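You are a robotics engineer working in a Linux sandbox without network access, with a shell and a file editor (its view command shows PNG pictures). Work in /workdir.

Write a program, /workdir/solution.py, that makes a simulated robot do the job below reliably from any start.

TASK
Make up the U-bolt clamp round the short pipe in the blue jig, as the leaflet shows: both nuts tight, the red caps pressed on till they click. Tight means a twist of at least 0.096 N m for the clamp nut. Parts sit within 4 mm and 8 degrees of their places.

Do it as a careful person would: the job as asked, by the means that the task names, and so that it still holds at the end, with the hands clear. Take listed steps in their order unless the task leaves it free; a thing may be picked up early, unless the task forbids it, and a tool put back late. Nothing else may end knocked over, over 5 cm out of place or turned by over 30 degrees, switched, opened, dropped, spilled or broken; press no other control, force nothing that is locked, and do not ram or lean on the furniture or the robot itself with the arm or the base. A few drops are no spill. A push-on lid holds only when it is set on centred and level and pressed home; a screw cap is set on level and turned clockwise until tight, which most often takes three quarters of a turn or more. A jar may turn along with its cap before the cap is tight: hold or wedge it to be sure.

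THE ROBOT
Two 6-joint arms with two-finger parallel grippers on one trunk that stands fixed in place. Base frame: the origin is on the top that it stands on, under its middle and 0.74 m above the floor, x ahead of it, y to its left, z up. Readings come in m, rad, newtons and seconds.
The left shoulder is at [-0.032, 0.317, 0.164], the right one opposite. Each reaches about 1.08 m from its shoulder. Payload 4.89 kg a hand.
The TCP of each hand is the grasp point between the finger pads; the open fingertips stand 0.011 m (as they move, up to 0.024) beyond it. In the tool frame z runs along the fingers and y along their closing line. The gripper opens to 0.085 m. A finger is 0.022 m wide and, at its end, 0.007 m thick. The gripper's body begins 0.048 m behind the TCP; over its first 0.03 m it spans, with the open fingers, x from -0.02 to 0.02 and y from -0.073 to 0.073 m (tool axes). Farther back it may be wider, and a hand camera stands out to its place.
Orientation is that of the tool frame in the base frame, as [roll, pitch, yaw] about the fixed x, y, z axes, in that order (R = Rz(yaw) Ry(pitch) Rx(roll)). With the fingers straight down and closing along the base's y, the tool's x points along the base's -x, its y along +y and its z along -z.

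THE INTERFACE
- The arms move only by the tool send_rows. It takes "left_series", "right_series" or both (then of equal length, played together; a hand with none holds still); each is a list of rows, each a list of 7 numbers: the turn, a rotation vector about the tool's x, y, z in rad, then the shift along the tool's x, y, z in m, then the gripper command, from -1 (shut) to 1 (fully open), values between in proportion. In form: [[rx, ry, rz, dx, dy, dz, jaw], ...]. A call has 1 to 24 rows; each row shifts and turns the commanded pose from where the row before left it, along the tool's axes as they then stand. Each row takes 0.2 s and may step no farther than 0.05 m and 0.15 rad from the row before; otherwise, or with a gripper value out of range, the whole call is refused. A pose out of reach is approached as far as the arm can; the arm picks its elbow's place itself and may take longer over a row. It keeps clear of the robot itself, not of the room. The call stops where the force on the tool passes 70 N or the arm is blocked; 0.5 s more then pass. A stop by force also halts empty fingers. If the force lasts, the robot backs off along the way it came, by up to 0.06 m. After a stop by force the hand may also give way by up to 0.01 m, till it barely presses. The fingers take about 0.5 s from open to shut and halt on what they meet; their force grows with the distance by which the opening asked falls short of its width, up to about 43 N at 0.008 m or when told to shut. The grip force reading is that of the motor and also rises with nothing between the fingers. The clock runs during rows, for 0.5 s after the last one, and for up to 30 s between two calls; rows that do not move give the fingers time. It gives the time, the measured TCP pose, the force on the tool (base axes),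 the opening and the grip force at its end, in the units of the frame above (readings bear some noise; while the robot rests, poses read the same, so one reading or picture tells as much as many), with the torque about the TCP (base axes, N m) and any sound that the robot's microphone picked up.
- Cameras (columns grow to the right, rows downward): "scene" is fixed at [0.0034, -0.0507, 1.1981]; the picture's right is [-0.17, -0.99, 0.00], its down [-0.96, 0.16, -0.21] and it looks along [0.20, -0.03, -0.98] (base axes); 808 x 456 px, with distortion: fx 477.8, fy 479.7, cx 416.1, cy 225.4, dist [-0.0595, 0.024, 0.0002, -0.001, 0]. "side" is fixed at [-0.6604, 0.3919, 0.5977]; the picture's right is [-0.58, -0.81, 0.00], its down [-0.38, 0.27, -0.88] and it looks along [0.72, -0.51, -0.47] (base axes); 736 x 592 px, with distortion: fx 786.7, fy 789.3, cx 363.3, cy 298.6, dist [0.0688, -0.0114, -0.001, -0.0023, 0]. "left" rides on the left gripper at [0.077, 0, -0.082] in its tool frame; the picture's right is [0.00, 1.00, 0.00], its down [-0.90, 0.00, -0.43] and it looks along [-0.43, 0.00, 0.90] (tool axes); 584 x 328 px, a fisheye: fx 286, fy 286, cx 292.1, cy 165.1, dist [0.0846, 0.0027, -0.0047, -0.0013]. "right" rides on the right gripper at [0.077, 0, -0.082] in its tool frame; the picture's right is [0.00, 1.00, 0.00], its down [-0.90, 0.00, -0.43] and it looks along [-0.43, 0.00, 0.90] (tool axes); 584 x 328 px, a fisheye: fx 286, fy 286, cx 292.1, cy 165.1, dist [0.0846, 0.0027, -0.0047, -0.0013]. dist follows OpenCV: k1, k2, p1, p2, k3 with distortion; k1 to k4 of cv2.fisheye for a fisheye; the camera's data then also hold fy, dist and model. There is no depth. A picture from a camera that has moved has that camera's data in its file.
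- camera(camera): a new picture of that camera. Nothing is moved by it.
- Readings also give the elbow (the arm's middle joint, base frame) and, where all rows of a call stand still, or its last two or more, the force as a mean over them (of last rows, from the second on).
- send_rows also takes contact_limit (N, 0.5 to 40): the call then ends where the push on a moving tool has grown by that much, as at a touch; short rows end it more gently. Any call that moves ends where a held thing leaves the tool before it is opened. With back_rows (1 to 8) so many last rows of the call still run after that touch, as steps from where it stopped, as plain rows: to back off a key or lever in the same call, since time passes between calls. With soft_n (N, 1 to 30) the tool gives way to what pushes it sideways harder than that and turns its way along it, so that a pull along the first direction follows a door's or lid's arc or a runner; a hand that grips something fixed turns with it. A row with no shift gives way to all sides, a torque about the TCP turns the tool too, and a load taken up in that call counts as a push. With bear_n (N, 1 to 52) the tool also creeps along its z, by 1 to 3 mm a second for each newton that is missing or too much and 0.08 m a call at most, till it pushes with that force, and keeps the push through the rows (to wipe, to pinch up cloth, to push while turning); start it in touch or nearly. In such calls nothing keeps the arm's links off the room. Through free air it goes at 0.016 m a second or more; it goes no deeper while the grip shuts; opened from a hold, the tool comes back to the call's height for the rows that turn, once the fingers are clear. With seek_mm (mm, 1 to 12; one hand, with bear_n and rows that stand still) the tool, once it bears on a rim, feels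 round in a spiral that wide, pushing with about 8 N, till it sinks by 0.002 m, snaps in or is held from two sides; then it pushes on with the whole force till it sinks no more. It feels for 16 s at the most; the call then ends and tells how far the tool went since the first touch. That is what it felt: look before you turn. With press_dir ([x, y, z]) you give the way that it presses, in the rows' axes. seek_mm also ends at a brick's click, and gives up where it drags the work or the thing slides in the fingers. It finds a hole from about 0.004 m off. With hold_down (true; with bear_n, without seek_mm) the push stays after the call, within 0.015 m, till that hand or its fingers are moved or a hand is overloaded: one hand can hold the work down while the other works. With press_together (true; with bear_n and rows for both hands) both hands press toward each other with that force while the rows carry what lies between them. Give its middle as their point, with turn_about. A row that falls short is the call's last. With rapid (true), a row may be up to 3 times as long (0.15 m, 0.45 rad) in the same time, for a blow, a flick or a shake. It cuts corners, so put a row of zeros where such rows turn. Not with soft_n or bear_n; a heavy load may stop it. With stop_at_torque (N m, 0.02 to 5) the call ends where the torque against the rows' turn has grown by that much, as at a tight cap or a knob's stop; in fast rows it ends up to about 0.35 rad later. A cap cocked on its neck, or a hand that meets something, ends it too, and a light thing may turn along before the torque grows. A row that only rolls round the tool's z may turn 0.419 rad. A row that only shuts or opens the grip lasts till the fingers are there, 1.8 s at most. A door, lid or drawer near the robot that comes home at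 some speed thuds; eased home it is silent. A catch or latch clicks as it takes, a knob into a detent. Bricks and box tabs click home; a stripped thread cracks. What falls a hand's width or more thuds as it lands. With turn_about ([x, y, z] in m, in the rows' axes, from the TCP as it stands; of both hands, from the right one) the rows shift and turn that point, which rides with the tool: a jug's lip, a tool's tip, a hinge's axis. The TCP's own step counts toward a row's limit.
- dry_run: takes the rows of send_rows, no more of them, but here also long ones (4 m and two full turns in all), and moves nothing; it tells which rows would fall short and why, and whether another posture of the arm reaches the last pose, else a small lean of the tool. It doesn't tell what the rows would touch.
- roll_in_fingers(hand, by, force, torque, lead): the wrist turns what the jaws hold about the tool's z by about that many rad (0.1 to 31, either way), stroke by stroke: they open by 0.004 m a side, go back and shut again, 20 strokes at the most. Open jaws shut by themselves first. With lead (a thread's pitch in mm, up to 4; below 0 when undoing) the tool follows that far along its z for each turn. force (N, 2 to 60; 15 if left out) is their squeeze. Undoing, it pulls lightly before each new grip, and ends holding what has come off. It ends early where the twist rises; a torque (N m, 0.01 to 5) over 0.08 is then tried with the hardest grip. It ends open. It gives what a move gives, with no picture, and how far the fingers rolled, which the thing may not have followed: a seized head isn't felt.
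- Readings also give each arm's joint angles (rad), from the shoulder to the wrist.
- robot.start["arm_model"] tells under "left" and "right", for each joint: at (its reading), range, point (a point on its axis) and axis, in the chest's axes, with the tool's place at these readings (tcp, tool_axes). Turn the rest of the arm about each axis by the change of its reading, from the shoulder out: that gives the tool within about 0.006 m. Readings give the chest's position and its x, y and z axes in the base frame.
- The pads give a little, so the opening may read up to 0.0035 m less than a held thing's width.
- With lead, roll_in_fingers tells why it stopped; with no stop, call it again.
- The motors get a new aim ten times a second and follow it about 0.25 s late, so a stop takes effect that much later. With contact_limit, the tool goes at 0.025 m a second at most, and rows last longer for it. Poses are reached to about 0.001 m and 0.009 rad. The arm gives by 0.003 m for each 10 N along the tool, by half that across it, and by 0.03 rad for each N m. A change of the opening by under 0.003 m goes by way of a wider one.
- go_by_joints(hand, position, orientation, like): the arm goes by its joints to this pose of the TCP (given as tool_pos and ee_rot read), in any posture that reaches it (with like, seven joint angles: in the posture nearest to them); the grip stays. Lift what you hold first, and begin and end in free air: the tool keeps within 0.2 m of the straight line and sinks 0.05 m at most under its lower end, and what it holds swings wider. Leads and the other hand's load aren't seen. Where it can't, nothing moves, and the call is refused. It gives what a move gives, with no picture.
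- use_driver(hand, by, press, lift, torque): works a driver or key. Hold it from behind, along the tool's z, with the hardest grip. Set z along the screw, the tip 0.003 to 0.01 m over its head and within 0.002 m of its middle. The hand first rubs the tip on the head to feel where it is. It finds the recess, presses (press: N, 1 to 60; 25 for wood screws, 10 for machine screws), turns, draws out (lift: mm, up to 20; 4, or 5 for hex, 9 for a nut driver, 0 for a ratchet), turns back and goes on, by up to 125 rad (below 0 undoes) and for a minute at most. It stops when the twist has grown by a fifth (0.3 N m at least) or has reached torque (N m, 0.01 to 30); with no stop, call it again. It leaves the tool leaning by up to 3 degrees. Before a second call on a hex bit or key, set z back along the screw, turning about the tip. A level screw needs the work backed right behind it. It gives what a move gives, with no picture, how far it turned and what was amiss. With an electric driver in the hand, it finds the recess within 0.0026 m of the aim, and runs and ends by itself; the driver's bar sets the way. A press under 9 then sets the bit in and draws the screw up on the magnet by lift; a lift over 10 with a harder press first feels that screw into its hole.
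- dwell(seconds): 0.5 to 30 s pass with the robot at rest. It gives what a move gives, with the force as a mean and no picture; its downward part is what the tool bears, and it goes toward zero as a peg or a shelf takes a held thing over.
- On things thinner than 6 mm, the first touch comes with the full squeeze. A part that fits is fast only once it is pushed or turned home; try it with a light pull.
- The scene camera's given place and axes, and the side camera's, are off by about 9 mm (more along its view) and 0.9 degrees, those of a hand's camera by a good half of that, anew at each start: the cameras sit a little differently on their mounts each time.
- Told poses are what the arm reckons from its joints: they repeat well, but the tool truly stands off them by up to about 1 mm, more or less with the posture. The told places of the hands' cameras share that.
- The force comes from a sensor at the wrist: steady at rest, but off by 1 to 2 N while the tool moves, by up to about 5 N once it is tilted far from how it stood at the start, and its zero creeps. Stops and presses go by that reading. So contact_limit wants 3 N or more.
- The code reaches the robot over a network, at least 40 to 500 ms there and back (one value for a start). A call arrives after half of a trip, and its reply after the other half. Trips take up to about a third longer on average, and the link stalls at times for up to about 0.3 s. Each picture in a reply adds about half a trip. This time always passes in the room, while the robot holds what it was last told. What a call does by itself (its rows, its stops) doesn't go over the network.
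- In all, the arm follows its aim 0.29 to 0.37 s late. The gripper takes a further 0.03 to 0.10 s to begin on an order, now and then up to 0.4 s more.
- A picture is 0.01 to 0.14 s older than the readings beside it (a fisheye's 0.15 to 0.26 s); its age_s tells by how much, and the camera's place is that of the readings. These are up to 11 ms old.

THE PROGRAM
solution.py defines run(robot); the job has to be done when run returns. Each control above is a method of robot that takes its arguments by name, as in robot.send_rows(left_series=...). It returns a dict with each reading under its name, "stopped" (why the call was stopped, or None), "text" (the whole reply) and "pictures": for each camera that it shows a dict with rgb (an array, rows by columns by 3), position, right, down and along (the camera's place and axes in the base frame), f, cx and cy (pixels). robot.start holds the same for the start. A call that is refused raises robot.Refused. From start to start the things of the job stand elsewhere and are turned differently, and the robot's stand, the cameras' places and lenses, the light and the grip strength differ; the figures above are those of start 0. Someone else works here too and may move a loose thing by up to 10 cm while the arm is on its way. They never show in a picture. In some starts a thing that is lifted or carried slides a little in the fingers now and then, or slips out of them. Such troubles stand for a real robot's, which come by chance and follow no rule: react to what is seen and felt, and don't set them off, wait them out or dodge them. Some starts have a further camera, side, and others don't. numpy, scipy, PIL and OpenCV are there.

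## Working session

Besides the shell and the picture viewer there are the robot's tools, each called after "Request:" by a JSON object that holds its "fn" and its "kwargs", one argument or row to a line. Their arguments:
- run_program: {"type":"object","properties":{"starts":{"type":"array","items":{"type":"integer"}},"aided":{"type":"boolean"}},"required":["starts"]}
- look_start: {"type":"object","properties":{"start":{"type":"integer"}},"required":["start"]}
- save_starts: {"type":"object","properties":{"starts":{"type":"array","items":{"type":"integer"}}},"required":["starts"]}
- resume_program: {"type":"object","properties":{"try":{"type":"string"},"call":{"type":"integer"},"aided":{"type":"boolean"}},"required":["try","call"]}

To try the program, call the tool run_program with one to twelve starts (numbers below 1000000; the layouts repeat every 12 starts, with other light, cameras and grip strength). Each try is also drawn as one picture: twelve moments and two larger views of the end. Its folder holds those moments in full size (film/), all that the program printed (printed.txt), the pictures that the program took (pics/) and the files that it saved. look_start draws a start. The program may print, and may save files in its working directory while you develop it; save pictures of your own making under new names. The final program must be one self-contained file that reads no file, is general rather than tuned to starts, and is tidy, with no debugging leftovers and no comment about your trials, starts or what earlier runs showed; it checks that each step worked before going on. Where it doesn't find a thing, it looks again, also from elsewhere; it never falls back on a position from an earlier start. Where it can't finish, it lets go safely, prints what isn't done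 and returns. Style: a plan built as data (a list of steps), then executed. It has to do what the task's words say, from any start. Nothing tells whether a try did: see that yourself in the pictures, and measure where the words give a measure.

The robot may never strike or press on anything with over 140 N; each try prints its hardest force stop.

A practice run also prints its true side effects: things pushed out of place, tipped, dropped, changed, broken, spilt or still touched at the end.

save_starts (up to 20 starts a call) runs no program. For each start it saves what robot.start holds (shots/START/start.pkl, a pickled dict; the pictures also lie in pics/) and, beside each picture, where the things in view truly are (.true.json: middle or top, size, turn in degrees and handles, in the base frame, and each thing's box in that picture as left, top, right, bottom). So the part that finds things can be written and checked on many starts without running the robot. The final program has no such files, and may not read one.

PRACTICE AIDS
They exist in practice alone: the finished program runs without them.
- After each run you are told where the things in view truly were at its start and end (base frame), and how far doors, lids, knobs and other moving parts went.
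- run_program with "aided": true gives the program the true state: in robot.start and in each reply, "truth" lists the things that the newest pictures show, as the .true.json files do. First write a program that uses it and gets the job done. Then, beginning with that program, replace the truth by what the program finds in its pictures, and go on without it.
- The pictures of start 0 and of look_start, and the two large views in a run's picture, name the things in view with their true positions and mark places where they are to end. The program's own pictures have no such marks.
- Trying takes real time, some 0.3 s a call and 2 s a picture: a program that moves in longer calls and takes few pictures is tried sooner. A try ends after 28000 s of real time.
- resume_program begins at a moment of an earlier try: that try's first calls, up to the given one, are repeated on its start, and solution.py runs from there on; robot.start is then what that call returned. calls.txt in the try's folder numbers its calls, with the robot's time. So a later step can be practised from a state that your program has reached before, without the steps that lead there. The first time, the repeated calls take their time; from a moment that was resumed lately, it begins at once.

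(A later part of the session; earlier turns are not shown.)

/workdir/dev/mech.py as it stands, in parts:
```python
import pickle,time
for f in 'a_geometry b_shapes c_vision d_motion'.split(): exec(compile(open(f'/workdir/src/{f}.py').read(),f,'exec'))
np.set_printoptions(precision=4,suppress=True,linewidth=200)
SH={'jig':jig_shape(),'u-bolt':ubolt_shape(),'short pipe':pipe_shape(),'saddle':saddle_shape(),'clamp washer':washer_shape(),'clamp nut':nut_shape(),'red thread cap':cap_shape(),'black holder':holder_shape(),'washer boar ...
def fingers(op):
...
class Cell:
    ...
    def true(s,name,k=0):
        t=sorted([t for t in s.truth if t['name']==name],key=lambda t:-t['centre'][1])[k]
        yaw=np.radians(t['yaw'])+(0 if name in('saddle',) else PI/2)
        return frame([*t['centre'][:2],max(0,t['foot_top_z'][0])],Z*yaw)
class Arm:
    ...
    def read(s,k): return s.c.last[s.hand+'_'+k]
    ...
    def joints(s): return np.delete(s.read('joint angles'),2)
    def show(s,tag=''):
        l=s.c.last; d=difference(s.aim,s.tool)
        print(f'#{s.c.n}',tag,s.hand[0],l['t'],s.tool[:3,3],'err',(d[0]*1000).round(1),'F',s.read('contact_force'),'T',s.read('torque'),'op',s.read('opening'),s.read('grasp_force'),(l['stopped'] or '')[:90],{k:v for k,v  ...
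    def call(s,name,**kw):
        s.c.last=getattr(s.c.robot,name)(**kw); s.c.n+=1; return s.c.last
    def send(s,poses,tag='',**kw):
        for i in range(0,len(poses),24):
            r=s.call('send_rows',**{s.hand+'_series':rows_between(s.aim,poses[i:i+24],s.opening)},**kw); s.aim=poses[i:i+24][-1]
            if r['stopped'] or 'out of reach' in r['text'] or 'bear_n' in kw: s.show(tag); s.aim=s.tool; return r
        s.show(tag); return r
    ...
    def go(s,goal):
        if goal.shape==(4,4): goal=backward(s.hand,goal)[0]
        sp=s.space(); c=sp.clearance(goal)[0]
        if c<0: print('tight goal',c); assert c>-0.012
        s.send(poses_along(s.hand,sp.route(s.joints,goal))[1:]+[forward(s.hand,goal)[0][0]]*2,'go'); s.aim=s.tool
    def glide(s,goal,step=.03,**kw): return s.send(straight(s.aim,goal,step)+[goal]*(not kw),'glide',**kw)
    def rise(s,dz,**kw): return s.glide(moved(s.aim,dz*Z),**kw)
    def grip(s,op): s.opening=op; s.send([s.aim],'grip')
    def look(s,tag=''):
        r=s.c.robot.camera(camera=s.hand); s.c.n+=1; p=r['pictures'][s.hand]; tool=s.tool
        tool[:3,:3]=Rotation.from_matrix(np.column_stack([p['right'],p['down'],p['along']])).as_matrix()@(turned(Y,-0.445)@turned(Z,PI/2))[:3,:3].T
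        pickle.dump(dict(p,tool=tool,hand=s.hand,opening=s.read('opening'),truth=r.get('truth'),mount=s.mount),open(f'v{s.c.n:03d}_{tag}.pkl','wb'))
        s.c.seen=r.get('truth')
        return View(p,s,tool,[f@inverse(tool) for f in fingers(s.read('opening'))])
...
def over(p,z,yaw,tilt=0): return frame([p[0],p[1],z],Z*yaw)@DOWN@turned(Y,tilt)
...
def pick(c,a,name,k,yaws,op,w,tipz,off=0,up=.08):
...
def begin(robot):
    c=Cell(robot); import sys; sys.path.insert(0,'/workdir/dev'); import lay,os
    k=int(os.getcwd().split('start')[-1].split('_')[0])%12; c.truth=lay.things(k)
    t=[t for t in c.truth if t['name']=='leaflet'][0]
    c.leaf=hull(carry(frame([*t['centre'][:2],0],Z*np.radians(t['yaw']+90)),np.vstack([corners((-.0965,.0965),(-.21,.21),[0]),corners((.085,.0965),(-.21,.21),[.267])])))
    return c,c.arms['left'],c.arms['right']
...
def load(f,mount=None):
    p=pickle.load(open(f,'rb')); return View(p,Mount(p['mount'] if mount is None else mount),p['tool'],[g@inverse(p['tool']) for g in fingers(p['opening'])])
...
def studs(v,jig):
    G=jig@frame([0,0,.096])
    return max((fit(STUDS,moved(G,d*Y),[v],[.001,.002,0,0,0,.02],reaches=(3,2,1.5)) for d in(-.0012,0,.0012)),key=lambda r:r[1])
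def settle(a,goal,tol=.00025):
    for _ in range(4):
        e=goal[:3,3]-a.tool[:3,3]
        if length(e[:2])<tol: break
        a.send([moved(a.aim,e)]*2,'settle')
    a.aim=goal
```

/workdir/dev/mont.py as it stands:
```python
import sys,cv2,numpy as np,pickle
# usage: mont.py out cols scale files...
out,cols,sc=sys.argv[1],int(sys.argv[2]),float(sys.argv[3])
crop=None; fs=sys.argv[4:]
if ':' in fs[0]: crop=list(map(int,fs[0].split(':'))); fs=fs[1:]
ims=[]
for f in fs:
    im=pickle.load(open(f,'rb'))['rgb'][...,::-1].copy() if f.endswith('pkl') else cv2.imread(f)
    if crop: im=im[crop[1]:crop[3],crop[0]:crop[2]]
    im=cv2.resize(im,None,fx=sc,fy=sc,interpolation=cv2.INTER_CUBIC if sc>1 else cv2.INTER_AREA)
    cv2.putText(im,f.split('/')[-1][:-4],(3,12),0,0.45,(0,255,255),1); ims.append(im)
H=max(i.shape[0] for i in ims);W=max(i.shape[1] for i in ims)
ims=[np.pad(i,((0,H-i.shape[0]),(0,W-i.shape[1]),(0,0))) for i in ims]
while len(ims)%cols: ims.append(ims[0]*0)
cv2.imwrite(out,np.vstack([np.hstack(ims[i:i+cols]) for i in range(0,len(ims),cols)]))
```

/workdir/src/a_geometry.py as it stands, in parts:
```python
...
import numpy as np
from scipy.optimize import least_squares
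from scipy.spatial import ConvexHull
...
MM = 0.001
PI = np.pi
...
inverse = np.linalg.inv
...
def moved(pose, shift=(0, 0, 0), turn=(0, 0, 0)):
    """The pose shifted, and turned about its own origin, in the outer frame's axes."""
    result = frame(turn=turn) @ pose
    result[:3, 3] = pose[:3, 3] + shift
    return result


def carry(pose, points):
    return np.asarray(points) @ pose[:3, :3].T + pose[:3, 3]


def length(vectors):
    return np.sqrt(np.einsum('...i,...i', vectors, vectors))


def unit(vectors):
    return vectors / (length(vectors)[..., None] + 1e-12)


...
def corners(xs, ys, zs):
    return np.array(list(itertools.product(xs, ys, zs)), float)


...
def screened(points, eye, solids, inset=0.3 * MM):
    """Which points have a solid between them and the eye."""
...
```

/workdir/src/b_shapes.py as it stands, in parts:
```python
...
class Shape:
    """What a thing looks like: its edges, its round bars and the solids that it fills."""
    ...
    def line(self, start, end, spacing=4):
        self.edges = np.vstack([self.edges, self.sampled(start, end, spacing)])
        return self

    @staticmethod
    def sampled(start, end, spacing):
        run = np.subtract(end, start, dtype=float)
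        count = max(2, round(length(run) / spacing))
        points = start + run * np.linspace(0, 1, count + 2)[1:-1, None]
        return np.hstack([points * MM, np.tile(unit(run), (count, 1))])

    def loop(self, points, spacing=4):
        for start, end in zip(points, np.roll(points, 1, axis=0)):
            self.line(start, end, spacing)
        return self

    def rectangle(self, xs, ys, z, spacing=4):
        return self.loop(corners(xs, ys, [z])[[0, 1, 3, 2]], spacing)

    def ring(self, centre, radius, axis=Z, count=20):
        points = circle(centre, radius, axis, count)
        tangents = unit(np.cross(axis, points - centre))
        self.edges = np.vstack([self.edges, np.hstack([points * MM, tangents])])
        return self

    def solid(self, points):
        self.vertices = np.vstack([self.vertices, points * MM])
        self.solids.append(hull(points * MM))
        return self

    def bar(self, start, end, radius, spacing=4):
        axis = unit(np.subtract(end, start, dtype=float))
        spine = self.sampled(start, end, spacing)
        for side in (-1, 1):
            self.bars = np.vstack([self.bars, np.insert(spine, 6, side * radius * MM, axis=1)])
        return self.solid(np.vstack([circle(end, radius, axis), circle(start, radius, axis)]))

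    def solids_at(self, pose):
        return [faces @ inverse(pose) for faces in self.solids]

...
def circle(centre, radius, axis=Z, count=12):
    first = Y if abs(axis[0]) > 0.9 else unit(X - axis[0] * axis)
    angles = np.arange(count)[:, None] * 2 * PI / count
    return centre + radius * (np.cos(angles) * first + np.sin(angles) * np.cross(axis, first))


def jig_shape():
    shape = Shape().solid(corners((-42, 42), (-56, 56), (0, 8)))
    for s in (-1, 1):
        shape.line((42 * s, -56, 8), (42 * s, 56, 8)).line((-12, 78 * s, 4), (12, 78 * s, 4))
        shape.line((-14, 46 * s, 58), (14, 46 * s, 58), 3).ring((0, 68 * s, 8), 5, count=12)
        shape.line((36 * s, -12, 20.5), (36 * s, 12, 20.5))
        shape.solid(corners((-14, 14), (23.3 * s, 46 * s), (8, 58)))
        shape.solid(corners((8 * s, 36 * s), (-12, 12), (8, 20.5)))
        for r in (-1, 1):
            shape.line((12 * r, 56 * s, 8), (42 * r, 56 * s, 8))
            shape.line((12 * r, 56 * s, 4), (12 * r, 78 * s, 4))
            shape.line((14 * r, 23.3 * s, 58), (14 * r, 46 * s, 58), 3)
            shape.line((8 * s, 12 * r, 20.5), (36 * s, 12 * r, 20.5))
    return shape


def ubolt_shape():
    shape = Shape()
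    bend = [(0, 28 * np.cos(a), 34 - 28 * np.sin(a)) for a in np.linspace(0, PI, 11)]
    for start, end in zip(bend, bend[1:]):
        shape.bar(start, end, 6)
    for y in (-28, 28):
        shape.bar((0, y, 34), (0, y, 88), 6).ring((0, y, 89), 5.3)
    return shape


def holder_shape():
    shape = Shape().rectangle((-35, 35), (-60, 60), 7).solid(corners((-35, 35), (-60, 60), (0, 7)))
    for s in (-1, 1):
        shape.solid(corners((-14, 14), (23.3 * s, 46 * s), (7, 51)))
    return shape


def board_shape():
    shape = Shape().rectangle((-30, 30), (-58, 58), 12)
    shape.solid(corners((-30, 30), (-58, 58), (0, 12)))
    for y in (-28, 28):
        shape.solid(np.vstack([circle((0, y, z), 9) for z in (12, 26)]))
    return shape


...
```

View /tmp/m.png

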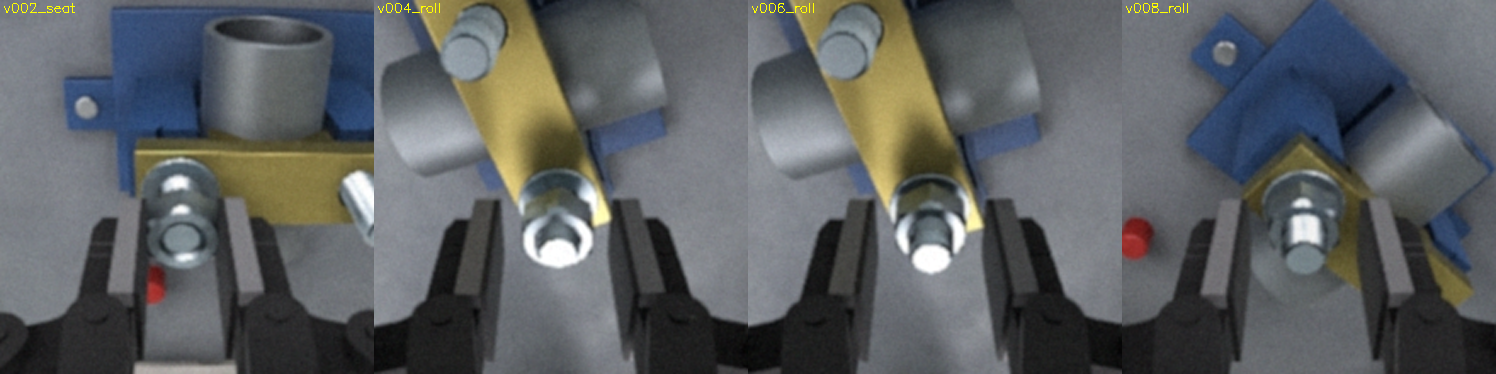

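```bash
cd /workdir && cat > solution.py <<'E'
exec(compile(open('/workdir/dev/mech.py').read(),'mech','exec'))
def run(robot):
    c,L,R=begin(robot)
    jig,R.mount=pickle.load(open('/workdir/runs/007_start7/cal.pkl','rb'))
    def rep(tag):
        v=R.look(tag); print([(t['name'],t['centre'],t['yaw'],t['tilt'],t['foot_top_z']) for t in c.seen if t['name'] in('clamp nut','u-bolt','red thread cap') and t['centre'][2]>.04],R.joints[5]); return v
    R.rise(-.004)
    for tq in(.2,.3,.45):
        r=R.call('roll_in_fingers',hand='right',by=3,lead=1.75,torque=tq); R.show('roll'); R.aim=R.tool; rep('roll')
    R.opening=.03; R.rise(.04); R.look('nut')
    g=pick(c,R,'red thread cap',0,list(np.arange(12)*PI/6),.032,.016,.004)
    H=over(carry(jig,[0,-.028,0]),.15,PI); R.go(H); v=rep('s'); P,s=studs(v,jig); tip=carry(P,[0,-.028,0]); print(tip,s)
    G=over(tip,.128,PI); R.glide(G); settle(R,G); R.glide(moved(G,-.02*Z),step=.0015,contact_limit=3); rep('touch')
    for f in(5,10,15,20,30):
        R.send([R.aim]*8,'bear',bear_n=f); rep('bear')
    R.grip(.03); R.rise(.03); rep('end')
E
```

```text
(no output)
```

Request:
{"fn": "resume_program", "kwargs": {
  "try": "010_start7",
  "call": 116,
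  "aided": true
}}

```text
start 7: the program ran to its end; ended at 478 s after 36 calls; force stops 0; side effects: none; picture: runs/011_start7/film.png
truly, at the start (base frame, m): u-bolt middle [0.287, 0.115, 0.051], turned -88.0 degrees; short pipe middle [0.278, -0.01, 0.021], turned -1.0 degrees; saddle middle [0.063, -0.096, 0.008], turned -45.0 degrees; clamp washer middle [0.302, -0.264, 0.027], turned -74.0 degrees; clamp washer middle [0.318, -0.318, 0.027], turned -74.0 degrees; clamp nut middle [-0.018, -0.178, 0.005], turned -38.0 degrees; red thread cap middle [0.291, -0.123, 0.008], turned 81.0 degrees; clamp nut middle [0.291, -0.166, 0.005], turned 39.0 degrees; red thread cap middle [0.116, -0.304, 0.008], turned -11.0 degrees; leaflet middle [0.459, 0.036, 0.133], turned -89.0 degrees; rack post middle [0.261, -0.664, 0.128], turned -90.0 degrees; rack post middle [0.261, -0.736, 0.128], turned -90.0 degrees; post holder middle [0.265, -0.7, 0.015], turned -90.0 degrees; black holder middle [0.287, 0.115, 0.026], turned -88.0 degrees; washer board middle [0.31, -0.291, 0.015], turned -74.0 degrees
truly, at the end (base frame, m): u-bolt middle [0.19, -0.08, 0.051], turned -90.0 degrees; short pipe middle [0.188, -0.08, 0.042], turned -91.0 degrees; saddle middle [0.189, -0.081, 0.063], turned -90.0 degrees; clamp washer middle [0.19, -0.109, 0.072], turned -81.0 degrees; clamp washer middle [0.227, -0.005, 0.001], turned 79.0 degrees; clamp nut middle [-0.018, -0.178, 0.005], turned -38.0 degrees; red thread cap middle [0.19, -0.109, 0.094], turned 91.0 degrees; clamp nut middle [0.19, -0.109, 0.08], turned 78.0 degrees; red thread cap middle [0.116, -0.304, 0.008], turned -11.0 degrees; washer board middle [0.31, -0.291, 0.015],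 turned -74.0 degrees; black holder middle [0.287, 0.115, 0.026], turned -88.0 degrees; leaflet middle [0.459, 0.036, 0.133], turned -89.0 degrees; pipe rest middle [0.2, 0.24, 0.01], turned -90.0 degrees
 0.0] op 0.0159 25.5  
#22 glide r 454.1 [ 0.1901 -0.1084  0.1156] err [ 0.1 -0.1  7.6] F [-0.2, -0.5, 0.3] T [0.04, -0.02, 0.0] op 0.0159 25.8 stopped in row 12 (right hand): the force on the tool changed by as much as was asked; the 
[('u-bolt', [0.19, -0.08, 0.051], -90.0, 0, [0.007, 0.096]), ('red thread cap', [0.191, -0.108, 0.096], 90.0, 0, [0.088, 0.103]), ('clamp nut', [0.19, -0.108, 0.08], 78.0, 0, [0.075, 0.085])] 0.771
#24 bear r 457.6 [ 0.1903 -0.1086  0.1153] err [ 0.2 -0.2 -0.3] F [-1.2, -1.0, 3.3] T [-0.01, -0.08, 0.01] op 0.0159 25.8  
[('u-bolt', [0.19, -0.08, 0.051], -90.0, 1, [0.007, 0.096]), ('red thread cap', [0.191, -0.108, 0.095], 90.0, 0, [0.088, 0.103]), ('clamp nut', [0.191, -0.109, 0.08], 78.0, 1, [0.074, 0.085])] 0.77
#26 bear r 461.1 [ 0.1901 -0.1088  0.1141] err [-0.2 -0.2 -1.2] F [-1.1, -2.7, 8.5] T [-0.02, -0.01, 0.0] op 0.0159 25.9  {'heard': 'snap'}
[('u-bolt', [0.19, -0.08, 0.051], -90.0, 1, [0.007, 0.096]), ('red thread cap', [0.191, -0.109, 0.094], 90.0, 0, [0.087, 0.102]), ('clamp nut', [0.191, -0.108, 0.08], 78.0, 1, [0.074, 0.085])] 0.77
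#28 bear r 464.6 [ 0.1901 -0.1089  0.1139] err [ 0.  -0.1 -0.2] F [-0.8, -5.4, 13.9] T [-0.1, 0.02, -0.02] op 0.0159 25.6  
[('u-bolt', [0.191, -0.08, 0.051], -90.0, 1, [0.006, 0.096]), ('red thread cap', [0.191, -0.109, 0.094], 90.0, 1, [0.087, 0.102]), ('clamp nut', [0.191, -0.109, 0.08], 78.0, 1, [0.074, 0.085])] 0.773
#30 bear r 468.1 [ 0.1905 -0.1089  0.1096] err [ 0.4  0.  -4.3] F [-1.2, -6.7, 16.6] T [-0.03, 0.03, 0.0] op 0.0159 25.2  
[('u-bolt', [0.191, -0.08, 0.051], -90.0, 1, [0.006, 0.096]), ('red thread cap', [0.191, -0.109, 0.094], 90.0, 1, [0.087, 0.102]), ('clamp nut', [0.191, -0.109, 0.08], 78.0, 1, [0.074, 0.085])] 0.771
#32 bear r 471.8 [ 0.1904 -0.1088  0.1086] err [-0.1  0.1 -1. ] F [-3.3, -9.7, 28.5] T [-0.08, 0.16, -0.01] op 0.0159 26.0  
[('u-bolt', [0.191, -0.08, 0.051], -90.0, 1, [0.006, 0.096]), ('red thread cap', [0.191, -0.109, 0.094], 90.0, 1, [0.087, 0.102]), ('clamp nut', [0.191, -0.108, 0.08], 78.0, 1, [0.074, 0.085])] 0.77
#34 grip r 474.9 [ 0.1904 -0.1087  0.109 ] err [0.  0.1 0.4] F [0.4, -0.3, 0.0] T [0.05, 0.05, 0.0] op 0.03 0.1  
#35 glide r 476.8 [ 0.1902 -0.1083  0.1286] err [ -0.2   0.5 -10. ] F [0.4, 0.3, -0.5] T [-0.03, 0.05, -0.02] op 0.03 0.0  
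[('u-bolt', [0.19, -0.08, 0.051], -90.0, 1, [0.006, 0.097]), ('red thread cap', [0.19, -0.109, 0.094], 91.0, 1, [0.086, 0.102]), ('clamp nut', [0.19, -0.109, 0.08], 78.0, 1, [0.074, 0.085])] 0.771
```

```bash
cd /workdir && cut -c1-260 runs/011_start7/printed.txt | grep -v "glide" | head -22; python dev/mont.py /tmp/m.png 5 1.5 190:90:410:310 runs/011_start7/v0*.pkl
```

```text
#2 roll r 384.1 [ 0.1902 -0.1088  0.101 ] err [0. 0. 0.] F [-0.2, -0.1, 0.1] T [0.04, -0.05, -0.01] op 0.0297 0.0 the twist at the wrist rose to the torque asked for {'fingers rolled': 0.0, 'strokes': 2}
[('u-bolt', [0.19, -0.08, 0.051], -91.0, 1, [0.007, 0.096]), ('clamp nut', [0.19, -0.108, 0.08], 77.0, 1, [0.074, 0.085])] 0.0
#4 roll r 402.6 [ 0.1906 -0.1088  0.1006] err [ 0.4  0.  -0.4] F [-0.2, -0.3, 0.0] T [0.06, -0.05, -0.01] op 0.0297 0.1  {'fingers rolled': 3.002, 'strokes': 3}
[('u-bolt', [0.19, -0.08, 0.051], -89.0, 1, [0.007, 0.096]), ('clamp nut', [0.19, -0.109, 0.08], 79.0, 1, [0.074, 0.085])] 0.899
#6 roll r 427.5 [ 0.1908 -0.1085  0.1002] err [ 0.2  0.3 -0.4] F [0.0, 0.1, -0.6] T [0.01, 0.01, -0.02] op 0.0297 0.0  {'fingers rolled': 3.002, 'strokes': 3}
[('u-bolt', [0.19, -0.08, 0.051], -89.0, 1, [0.007, 0.096]), ('clamp nut', [0.19, -0.108, 0.08], 79.0, 1, [0.075, 0.085])] 0.899
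#10 go r 432.9 [ 0.2911 -0.1235  0.1355] err [ 0.1 -0.5  0.5] F [-0.6, -0.4, -0.2] T [0.06, -0.1, 0.0] op 0.0315 0.2  
red thread cap fit-true (array([ 0.0002, -0.0002,  0.    ]), array([0., 0., 0.])) 0.7875182
#15 grip r 441.3 [ 0.2909 -0.1222  0.0272] err [-0.3  1.  -0.8] F [-0.5, 0.0, 0.1] T [0.02, -0.07, 0.01] op 0.0159 26.5  
held (array([-0.0002,  0.001 ,  0.    ]), array([-0.,  0., -0.])) 0.577605 [-0.0004 -0.0009  0.0272]
#19 go r 448.5 [ 0.1899 -0.1071  0.1494] err [-0.4  0.9 -0.6] F [-0.1, 0.5, -0.3] T [-0.05, -0.04, -0.01] op 0.0159 25.5  
[('u-bolt', [0.19, -0.08, 0.051], -89.0, 1, [0.007, 0.096]), ('red thread cap', [0.191, -0.107, 0.129], 90.0, 0, [0.122, 0.137]), ('clamp nut', [0.19, -0.108, 0.08], 79.0, 1, [0.075, 0.085])] 0.773
[ 0.19   -0.1083  0.096 ] 0.80024433
[('u-bolt', [0.19, -0.08, 0.051], -90.0, 0, [0.007, 0.096]), ('red thread cap', [0.191, -0.108, 0.096], 90.0, 0, [0.088, 0.103]), ('clamp nut', [0.19, -0.108, 0.08], 78.0, 0, [0.075, 0.085])] 0.771
#24 bear r 457.6 [ 0.1903 -0.1086  0.1153] err [ 0.2 -0.2 -0.3] F [-1.2, -1.0, 3.3] T [-0.01, -0.08, 0.01] op 0.0159 25.8  
[('u-bolt', [0.19, -0.08, 0.051], -90.0, 1, [0.007, 0.096]), ('red thread cap', [0.191, -0.108, 0.095], 90.0, 0, [0.088, 0.103]), ('clamp nut', [0.191, -0.109, 0.08], 78.0, 1, [0.074, 0.085])] 0.77
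#26 bear r 461.1 [ 0.1901 -0.1088  0.1141] err [-0.2 -0.2 -1.2] F [-1.1, -2.7, 8.5] T [-0.02, -0.01, 0.0] op 0.0159 25.9  {'heard': 'snap'}
[('u-bolt', [0.19, -0.08, 0.051], -90.0, 1, [0.007, 0.096]), ('red thread cap', [0.191, -0.109, 0.094], 90.0, 0, [0.087, 0.102]), ('clamp nut', [0.191, -0.108, 0.08], 78.0, 1, [0.074, 0.085])] 0.77
#28 bear r 464.6 [ 0.1901 -0.1089  0.1139] err [ 0.  -0.1 -0.2] F [-0.8, -5.4, 13.9] T [-0.1, 0.02, -0.02] op 0.0159 25.6  
[('u-bolt', [0.191, -0.08, 0.051], -90.0, 1, [0.006, 0.096]), ('red thread cap', [0.191, -0.109, 0.094], 90.0, 1, [0.087, 0.102]), ('clamp nut', [0.191, -0.109, 0.08], 78.0, 1, [0.074, 0.085])] 0.773
#30 bear r 468.1 [ 0.1905 -0.1089  0.1096] err [ 0.4  0.  -4.3] F [-1.2, -6.7, 16.6] T [-0.03, 0.03, 0.0] op 0.0159 25.2  
[('u-bolt', [0.191, -0.08, 0.051], -90.0, 1, [0.006, 0.096]), ('red thread cap', [0.191, -0.109, 0.094], 90.0, 1, [0.087, 0.102]), ('clamp nut', [0.191, -0.109, 0.08], 78.0, 1, [0.074, 0.085])] 0.771
```

View /tmp/m.png

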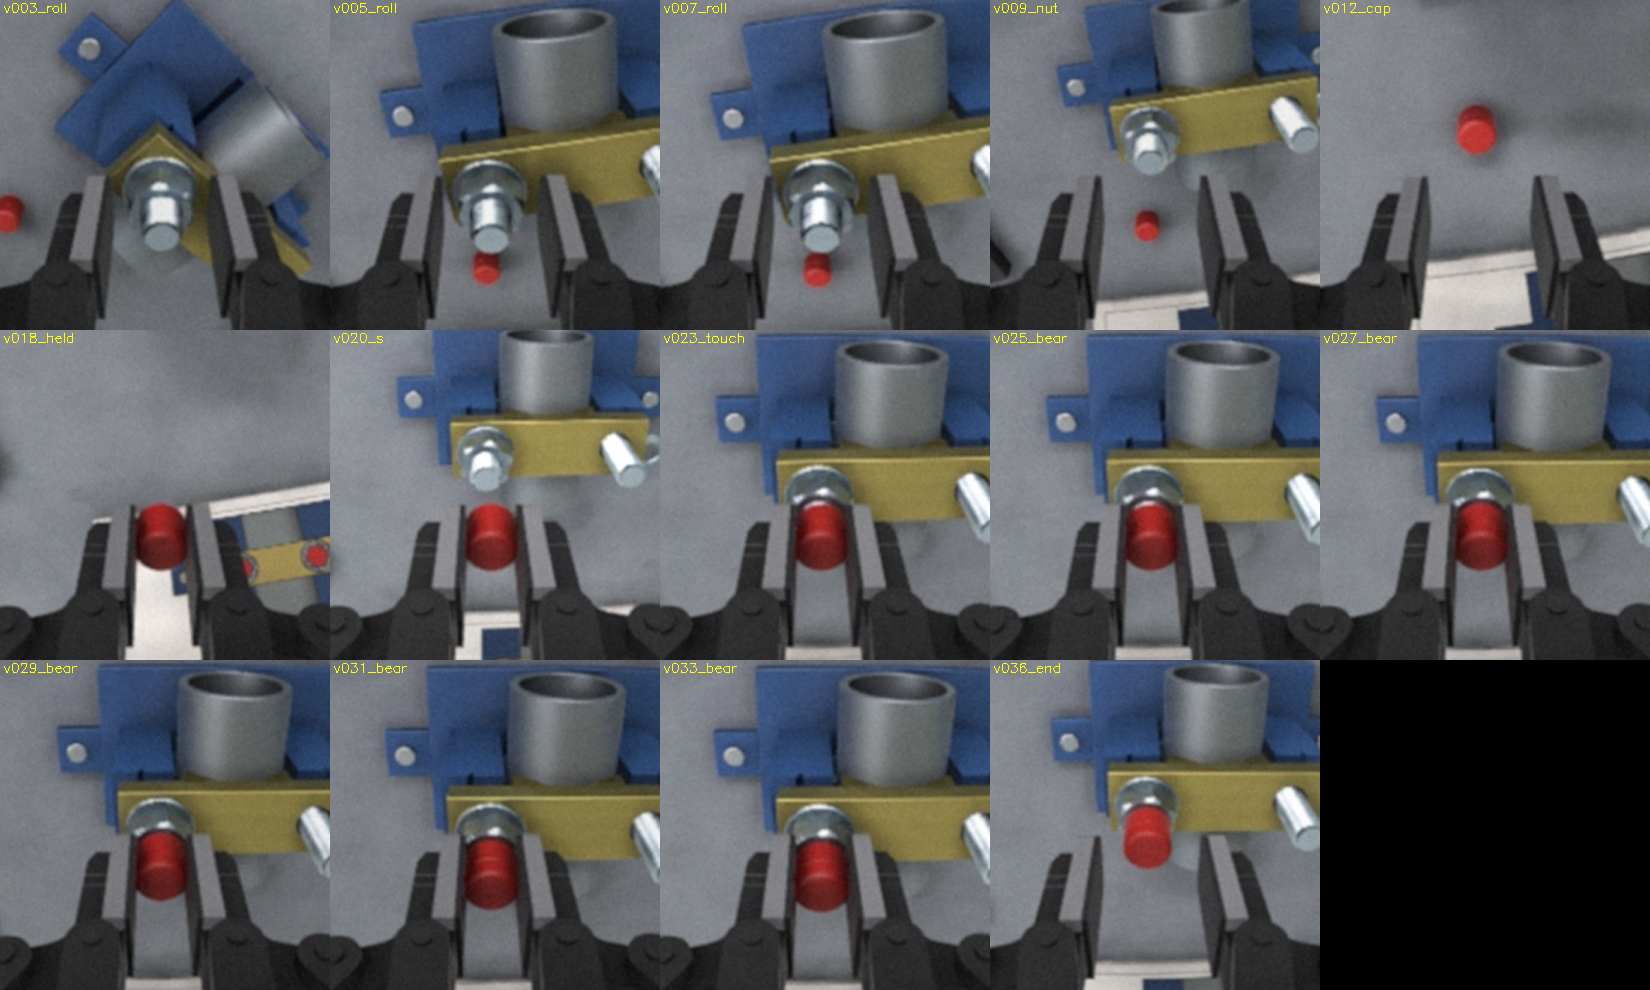

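```bash
cd /workdir && mkdir -p old && cp -r src old/src1 && sed -i "s#/workdir/src/#/workdir/old/src1/#" dev/mech.py && python - <<'E'
s=open('src/b_shapes.py').read()
s=s[:s.index('def jig_shape')]
s=s.replace('''    def bar(self, start''','''    def box(self, xs, ys, zs):
        return self.solid(corners(xs, ys, zs))

    def rod(self, start, end, radius, sides=12):
        axis = unit(np.subtract(end, start, dtype=float))
        return self.solid(np.vstack([circle(at, radius, axis, sides) for at in (start, end)]))

    def bar(self, start''').replace('''        axis = unit(np.subtract(end, start, dtype=float))
        spine = self''','''        spine = self''').replace("        return self.solid(np.vstack([circle(end, radius, axis), circle(start, radius, axis)]))","        return self.rod(start, end, radius)")
s+='''def jig_shape():
    shape = Shape().box((-42, 42), (-56, 56), (0, 8)).box((-12, 12), (-78, 78), (0, 4))
    for s in (-1, 1):
        shape.line((42 * s, -56, 8), (42 * s, 56, 8)).line((-12, 78 * s, 4), (12, 78 * s, 4))
        shape.line((-14, 46 * s, 58), (14, 46 * s, 58), 3).ring((0, 68 * s, 8), 5, count=12)
        shape.line((36 * s, -12, 20.5), (36 * s, 12, 20.5))
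        shape.box((-14, 14), (23.3 * s, 46 * s), (8, 58)).box((8 * s, 36 * s), (-12, 12), (8, 20.5))
        for r in (-1, 1):
            shape.line((12 * r, 56 * s, 8), (42 * r, 56 * s, 8))
            shape.line((12 * r, 56 * s, 4), (12 * r, 78 * s, 4))
            shape.line((14 * r, 23.3 * s, 58), (14 * r, 46 * s, 58), 3)
            shape.line((8 * s, 12 * r, 20.5), (36 * s, 12 * r, 20.5))
    return shape


def leaflet_shape():
    shape = Shape().line((0, -210, 2), (0, 210, 2), 10)
    for y in (-210, 210):
        shape.line((0, y, 2), (46, y, 68), 4)
    return shape.solid(np.vstack([corners((0, 193), (-210, 210), [0]),
                                  corners((183, 193), (-210, 210), [265])]))


def holder_shape():
    shape = Shape().rectangle((-35, 35), (-60, 60), 6).box((-35, 35), (-60, 60), (0, 6))
    return shape.box((-14, 14), (22, 46), (6, 51)).box((-14, 14), (-46, -22), (6, 51))


def board_shape():
    shape = Shape().rectangle((-30, 30), (-58, 58), 15).box((-30, 30), (-58, 58), (0, 15))
    shape.rectangle((-30, 30), (-58, 58), 0)
    return shape.rod((0, -28, 15), (0, -28, 26), 9).rod((0, 28, 15), (0, 28, 26), 9)


def rest_shape():
    shape = Shape().box((-22, 22), (-30, 30), (0, 10)).box((-22, 22), (-21, 21), (10, 20))
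    return shape.rectangle((-22, 22), (-30, 30), 0).rectangle((-22, 22), (-30, 30), 10)


def ubolt_shape():
    shape = Shape()
    bend = [(0, 28 * np.cos(a), 34 - 28 * np.sin(a)) for a in np.linspace(0, PI, 9)]
    for start, end in zip(bend, bend[1:]):
        shape.bar(start, end, 6, 5)
    for y in (-28, 28):
        shape.bar((0, y, 34), (0, y, 88), 6).ring((0, y, 89), 5.3)
    return shape


def stud_tips_shape():
    shape = Shape()
    for y in (-28, 28):
        shape.bar((0, y, 78), (0, y, 88), 6, 1.5).ring((0, y, 89), 5.3)
    return shape


def pipe_shape():
    shape = Shape().bar((-42, 0, 21), (42, 0, 21), 21)
    return shape.ring((-42, 0, 21), 21, X, 24).ring((42, 0, 21), 21, X, 24)


def saddle_shape():
    shape = Shape().rectangle((-42, 42), (-13, 13), 16.5)
    shape.box((-42, 42), (-13, 13), (8.5, 16.5)).box((-20, 20), (-13, 13), (0, 8.5))
    return shape.ring((-28, 0, 16.5), 6.7).ring((28, 0, 16.5), 6.7)


def washer_shape():
    shape = Shape().ring((0, 0, 2.5), 12.1, count=28).ring((0, 0, 2.5), 6.5)
    return shape.rod((0, 0, 0), (0, 0, 2.5), 12)


def nut_shape():
    shape = Shape().ring((0, 0, 10), 6.2).loop(circle((0, 0, 9.3), 10.8, count=6), 2.7)
    return shape.loop(circle((0, 0, 0.7), 10.8, count=6)).rod((0, 0, 0), (0, 0, 9.3), 10.8, 6)


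def cap_shape():
    shape = Shape().bar((0, 0, 0), (0, 0, 14.6), 7.9, 3)
    return shape.ring((0, 0, 14.6), 7.6).ring((0, 0, 0), 7.9)


def tinted(colour, red, green, blue):
    """Whether a patch has this colour, given its channels as multiples of the bench top's."""
    return {'red': red > 1.7 * green,
            'yellow': green > 1.1 * blue and red < 1.35 * green,
            'wood': green > 1.1 * blue and red > 1.15 * green,
            'blue': blue > 1.3 * red,
            'black': max(red, green, blue) < 0.8,
            'white': min(red, green, blue) > 1.05,
            'steel': max(red, green, blue) < 1.35 * min(red, green, blue)}[colour]


@dataclass(eq=False)
class Kind:
    """A kind of thing. It looks the same after a turn of 1/folds about z, and is gripped along y.

    hold is the point (x, z) that the pads cover, and how far past it the fingertips go (mm).
    tumbles are the turns about y after which it may also lie, once it has been dropped.
    """
    name: str
    shape: Shape
    colour: str
    folds: int
    count: int = 1
    width: float = 0.0
    hold: tuple = ()
    tumbles: tuple = ()
    carries: tuple = ()

    @property
    def radius(self):
        return length(self.shape.vertices[:, :2]).max()

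    def resting(self, turn):
        """The pose that stands the thing, so turned, on the origin."""
        points = carry(turn, self.shape.vertices)
        low, high = points.min(0), points.max(0)
        return moved(turn, -np.append((low + high)[:2] / 2, low[2]))


ROUND = 12
UBOLT = Kind('U-bolt', ubolt_shape(), 'steel', 2, 1, 0.068, (0, 76, 12), (PI / 2,))
PIPE = Kind('pipe', pipe_shape(), 'steel', 2, 1, 0.042, (-29, 21, 9), (PI / 2,))
SADDLE = Kind('saddle', saddle_shape(), 'yellow', 2, 1, 0.026, (0, 12.5, 3.5))
WASHER = Kind('washer', washer_shape(), 'steel', ROUND, 2, 0.024, (0, 1.25, 3.75))
NUT = Kind('nut', nut_shape(), 'steel', 6, 2, 0.019, (0, 5, 3))
CAP = Kind('cap', cap_shape(), 'red', ROUND, 2, 0.016, (0, 8, 4.5), (PI / 2,))
JIG = Kind('jig', jig_shape(), 'blue', 2)
LEAFLET = Kind('leaflet', leaflet_shape(), 'white', 1)
PIPE_REST = Kind('pipe rest', rest_shape(), 'wood', 2)
HOLDER = Kind('holder', holder_shape(), 'black', 2, carries=((UBOLT, (0, 0, 0.007)),))
BOARD = Kind('washer board', board_shape(), 'black', 2,
             carries=((WASHER, (0, -0.028, 0.026)), (WASHER, (0, 0.028, 0.026))))
LOOSE = (HOLDER, BOARD, PIPE_REST, SADDLE, PIPE, CAP, NUT, UBOLT, WASHER)
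STUD_TIPS = stud_tips_shape()


@dataclass(eq=False)
class Thing:
    kind: Kind
    pose: np.ndarray

    @property
    def solids(self):
        return self.kind.shape.solids_at(self.pose)

    @property
    def centre(self):
        return carry(self.pose, self.kind.shape.vertices.mean(0))
'''
open('src/b_shapes.py','w').write(s)
E
cat > src/c_vision.py <<'E'


# ---------------------------------------------------------------- seeing

CELL, TILE, DIRECTIONS = 1.5 * MM, 54, 8
MAP_CORNER, MAP_CELLS = np.array([-0.24, -0.72]), np.array([600, 920])


class Sight:
    """What a hand's camera takes in from one pose of the hand."""

    def __init__(self, arm, tool, screens):
        self.arm, self.lens, self.tool, self.screens = arm, arm.lens, tool, screens

    @property
    def eye(self):
        return carry(self.tool, self.arm.mount[:3, 3])

    def spread(self, angle):
        """How far from the picture's middle a ray at this angle falls, in focal lengths."""
        k = np.append(self.lens.get('dist', []), np.zeros(5))
        if self.lens.get('model') == 'fisheye':
            return angle * np.polyval([k[3], k[2], k[1], k[0], 1], angle ** 2)
        slope = np.tan(angle)
        return slope * np.polyval([k[4], k[1], k[0], 1], slope ** 2)

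    def project(self, points):
        local = carry(inverse(self.tool @ self.arm.mount), points)
        aside = length(local[..., :2]) + 1e-12
        scale = self.spread(np.arctan2(aside, local[..., 2]).clip(0, 1.4)) / aside
        focus = self.lens['f'], self.lens.get('fy', self.lens['f'])
        return local[..., :2] * scale[..., None] * focus + (self.lens['cx'], self.lens['cy'])

    def shows(self, points, screens=(), border=3):
        pixels = self.project(points)
        seen = ((pixels > border) & (pixels + border < self.lens['rgb'].shape[1::-1])).all(-1)
        seen[seen] = ~screened(points[seen], self.eye, [*self.screens, *screens])
        return seen

    def covers(self, spots, screens=(), radius=0.02):
        """Which spots of the bench show whole, and not too far aslant to make out a part."""
        rims = (spots[:, None] + circle(0.01 * Z, radius, count=4)).reshape(-1, 3)
        whole = self.shows(rims, screens).reshape(-1, 4).all(1)
        return whole & (unit(self.eye - spots)[:, 2] > 0.74)


class View(Sight):
    """A picture from a hand's camera."""

    def __init__(self, arm, tool, screens, rgb):
        super().__init__(arm, tool, screens)
        self.rgb = cv2.GaussianBlur(rgb.astype(np.float32), (0, 0), 0.7)
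        self.slopes = np.gradient(self.rgb, axis=(1, 0))
        self.grain = np.percentile(length(np.hypot(*self.slopes)), 40)
        self.grey = np.median(self.rgb[:len(rgb) * 2 // 3].reshape(-1, 3), axis=0)

    def outline(self, shape, pose, screens=()):
        """The shape's visible edge points, and the edges' normals in the picture."""
        points, tangents = shape.outline(carry(inverse(pose), self.eye))
        seen = self.shows(carry(pose, points), screens)
        points, tangents = points[seen], tangents[seen]
        run = self.project(carry(pose, points + MM * tangents)) - self.project(carry(pose, points))
        return points, unit(run[:, ::-1] * (1, -1))

    def share(self, shape, pose, screens=()):
        """How much of the shape's outline is in sight."""
        points, _ = shape.outline(carry(inverse(pose), self.eye))
        return self.shows(carry(pose, points), screens).mean()

    def coloured(self, kind, pose, screens=()):
        """Whether the picture has the kind's colour just inside its outline."""
        points, _ = self.outline(kind.shape, pose, screens)
        if not len(points):
            return False
        inside = carry(pose, 0.8 * points + 0.2 * kind.shape.edges[:, :3].mean(0))
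        patch = sampled(self.rgb, self.project(inside)[None])[0]
        return tinted(kind.colour, *(np.median(patch, axis=0) + 4) / (self.grey + 4))

    def matches(self, shape, pose, reach, screens=()):
        """For each edge point, the nearest clear edge of the picture within reach (pixels)."""
        points, normals = self.outline(shape, pose, screens)
        if not len(points):
            return points, normals, normals, np.zeros(0)
        pixels = self.project(carry(pose, points))
        steps = np.arange(-reach - 0.5, reach + 0.51, 0.5)
        grid = pixels[:, None] + steps[:, None] * normals[:, None]
        right, down = (sampled(slope, grid, cv2.INTER_CUBIC) for slope in self.slopes)
        cos, sin = normals.T[..., None, None]
        slope, askew = length(right * cos + down * sin), length(right * sin - down * cos)[:, 1:-1]
        before, peak, after = slope[:, :-2], slope[:, 1:-1], slope[:, 2:]
        offset = steps[1:-1] + (before - after) / np.minimum(before - 2 * peak + after, -1e-6) / 4
        strength = np.where((peak >= before) & (peak >= after) & (peak > askew), peak, 0)
        best = np.arange(len(points)), (strength * np.exp(-(steps[1:-1] / reach) ** 2)).argmax(1)
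        weights = (strength ** 2 / (strength ** 2 + 2 * askew ** 2 + (2.5 * self.grain) ** 2))[best]
        return points, normals, pixels + offset[best].clip(-9, 9)[:, None] * normals, weights

    def edge_map(self, screens):
        """How clear an edge each cell of the bench top shows, for each direction of edge."""
        ticks = [low + (4 * np.arange(n // 4) + 1.5) * CELL for low, n in zip(MAP_CORNER, MAP_CELLS)]
        coarse = np.stack(np.meshgrid(*ticks, [0.0], indexing='ij'), -1)[:, :, 0]
        seen = self.shows(coarse.reshape(-1, 3), screens).reshape(coarse.shape[:2])
        pixels, seen = (cv2.resize(part.astype(np.float32), None, fx=4, fy=4)
                        for part in (self.project(coarse), seen))
        plan = cv2.GaussianBlur(sampled(self.rgb, pixels), (0, 0), 0.6)
        slope_x, slope_y = np.gradient(plan, axis=(0, 1))
        xx, xy, yy = (np.einsum('ijk,ijk->ij', a, b) for a, b in
                      ((slope_x, slope_x), (slope_x, slope_y), (slope_y, slope_y)))
        layers = []
        for angle in np.arange(DIRECTIONS) * PI / DIRECTIONS:
            along = xx * np.cos(angle) ** 2 + xy * np.sin(2 * angle) + yy * np.sin(angle) ** 2
            clear = (xx + yy - 3 * along).clip(0) / (xx + yy + (2 * self.grain) ** 2)
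            clear = np.where(seen > 0.9, clear, 0.1).astype(np.float32)
            layers.append((clear + cv2.dilate(clear, np.ones((3, 3)))) / 2)
        return sliding_window_view(np.array(layers), (TILE, TILE), axis=(1, 2))

    def proposals(self, edge_map, shape, poses, tiles):
        """The best match to the shape in each tile of the bench, of these poses shifted about."""
        found, eye = [], self.eye
        for tile in tiles[self.shows(tiles, border=-40) | (unit(eye - tiles)[:, 2] > 0.8)]:
            best = 0.0, None
            for pose in poses:
                pose = moved(pose, tile)
                points, tangents = shape.outline(carry(inverse(pose), eye))
                rays = carry(pose, [points, points + MM * tangents]) - eye
                stretch = -eye[2] / rays[..., 2:]
                spots, ahead = (eye + rays * stretch)[..., :2]
                layer = np.round(np.arctan2(*(ahead - spots).T[::-1]) * DIRECTIONS / PI).astype(int)
                cells = np.round((spots - MAP_CORNER) / CELL - TILE / 2).clip(0, MAP_CELLS - TILE)
                scores = edge_map[(layer % DIRECTIONS, *cells.astype(int).T)].mean(0)
                if scores.max() > best[0]:
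                    shift = (np.array(divmod(scores.argmax(), TILE)) - TILE / 2) * CELL
                    best = scores.max(), moved(pose, (*shift / stretch.mean(), 0))
            found.append(best)
        return [pose for score, pose in sorted(found, key=lambda f: -f[0]) if score > 0.35]


def sampled(image, pixels, method=cv2.INTER_LINEAR):
    return cv2.remap(image, pixels.astype(np.float32), None, method,
                     borderMode=cv2.BORDER_REPLICATE)


def misfit(view, pose, matches):
    points, normals, targets, _ = matches
    return ((view.project(carry(pose, points)) - targets) * normals).sum(1)


def fit(view, shape, guess, slack, screens=(), axes=np.eye(3), reaches=(4, 2.5, 1.5)):
    """The pose near the guess that best lays the shape's edges on the picture's edges.

    slack gives the likely error of the guess along and about the axes; 0 holds it.
    Also returns the support: the share of the edges that were found where they should be.
    """
    spans = np.diag(slack)[:, np.nonzero(slack)[0]]
    state = np.zeros(spans.shape[1])

    def posed(values):
        return moved(guess, axes @ (spans @ values)[:3], axes @ (spans @ values)[3:])

    def errors(values):
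        return np.append(misfit(view, posed(values), found) * found[3], 0.2 * values)

    for reach in reaches:
        found = view.matches(shape, posed(state), reach, screens)
        state = least_squares(errors, state, loss='cauchy', f_scale=reach / 3, max_nfev=8).x
    hits = found[3] * (np.abs(misfit(view, posed(state), found)) < 1)
    return posed(state), hits.sum() / (len(hits) + 2)


def best_fit(view, shape, guesses, slack, *args, **options):
    fits = [fit(view, shape, guess, slack, *args, **options) for guess in guesses]
    return max(fits, key=lambda result: result[1])
E
sed -i 's/^from scipy.optimize/from numpy.lib.stride_tricks import sliding_window_view\nfrom scipy.optimize/' src/a_geometry.py
sed -i 's/self.sampled(/self.spaced(/; s/def sampled(start/def spaced(start/' src/b_shapes.py; python --version; ls runs/00[345]_start0 | head -70 | tr '\n' ' '
```

```text
Python 3.13.15
runs/003_start0: calls.txt film film.png pics printed.txt shot000.pkl shot001.pkl shot002.pkl shot003.pkl shot004.pkl shot005.pkl shot006.pkl shot007.pkl shot008.pkl shot009.pkl shot010.pkl solution.py  runs/004_start0: calls.txt film film.png pics printed.txt shot000.pkl shot001.pkl shot002.pkl shot003.pkl shot004.pkl shot005.pkl shot006.pkl shot007.pkl shot008.pkl shot009.pkl shot010.pkl shot011.pkl shot012.pkl shot013.pkl shot014.pkl shot015.pkl shot016.pkl shot017.pkl shot018.pkl shot019.pkl shot020.pkl shot021.pkl shot022.pkl shot023.pkl shot024.pkl shot025.pkl shot026.pkl shot027.pkl shot028.pkl shot029.pkl solution.py  runs/005_start0: calls.txt film film.png pics printed.txt shot000.pkl shot001.pkl shot002.pkl solution.py 
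```

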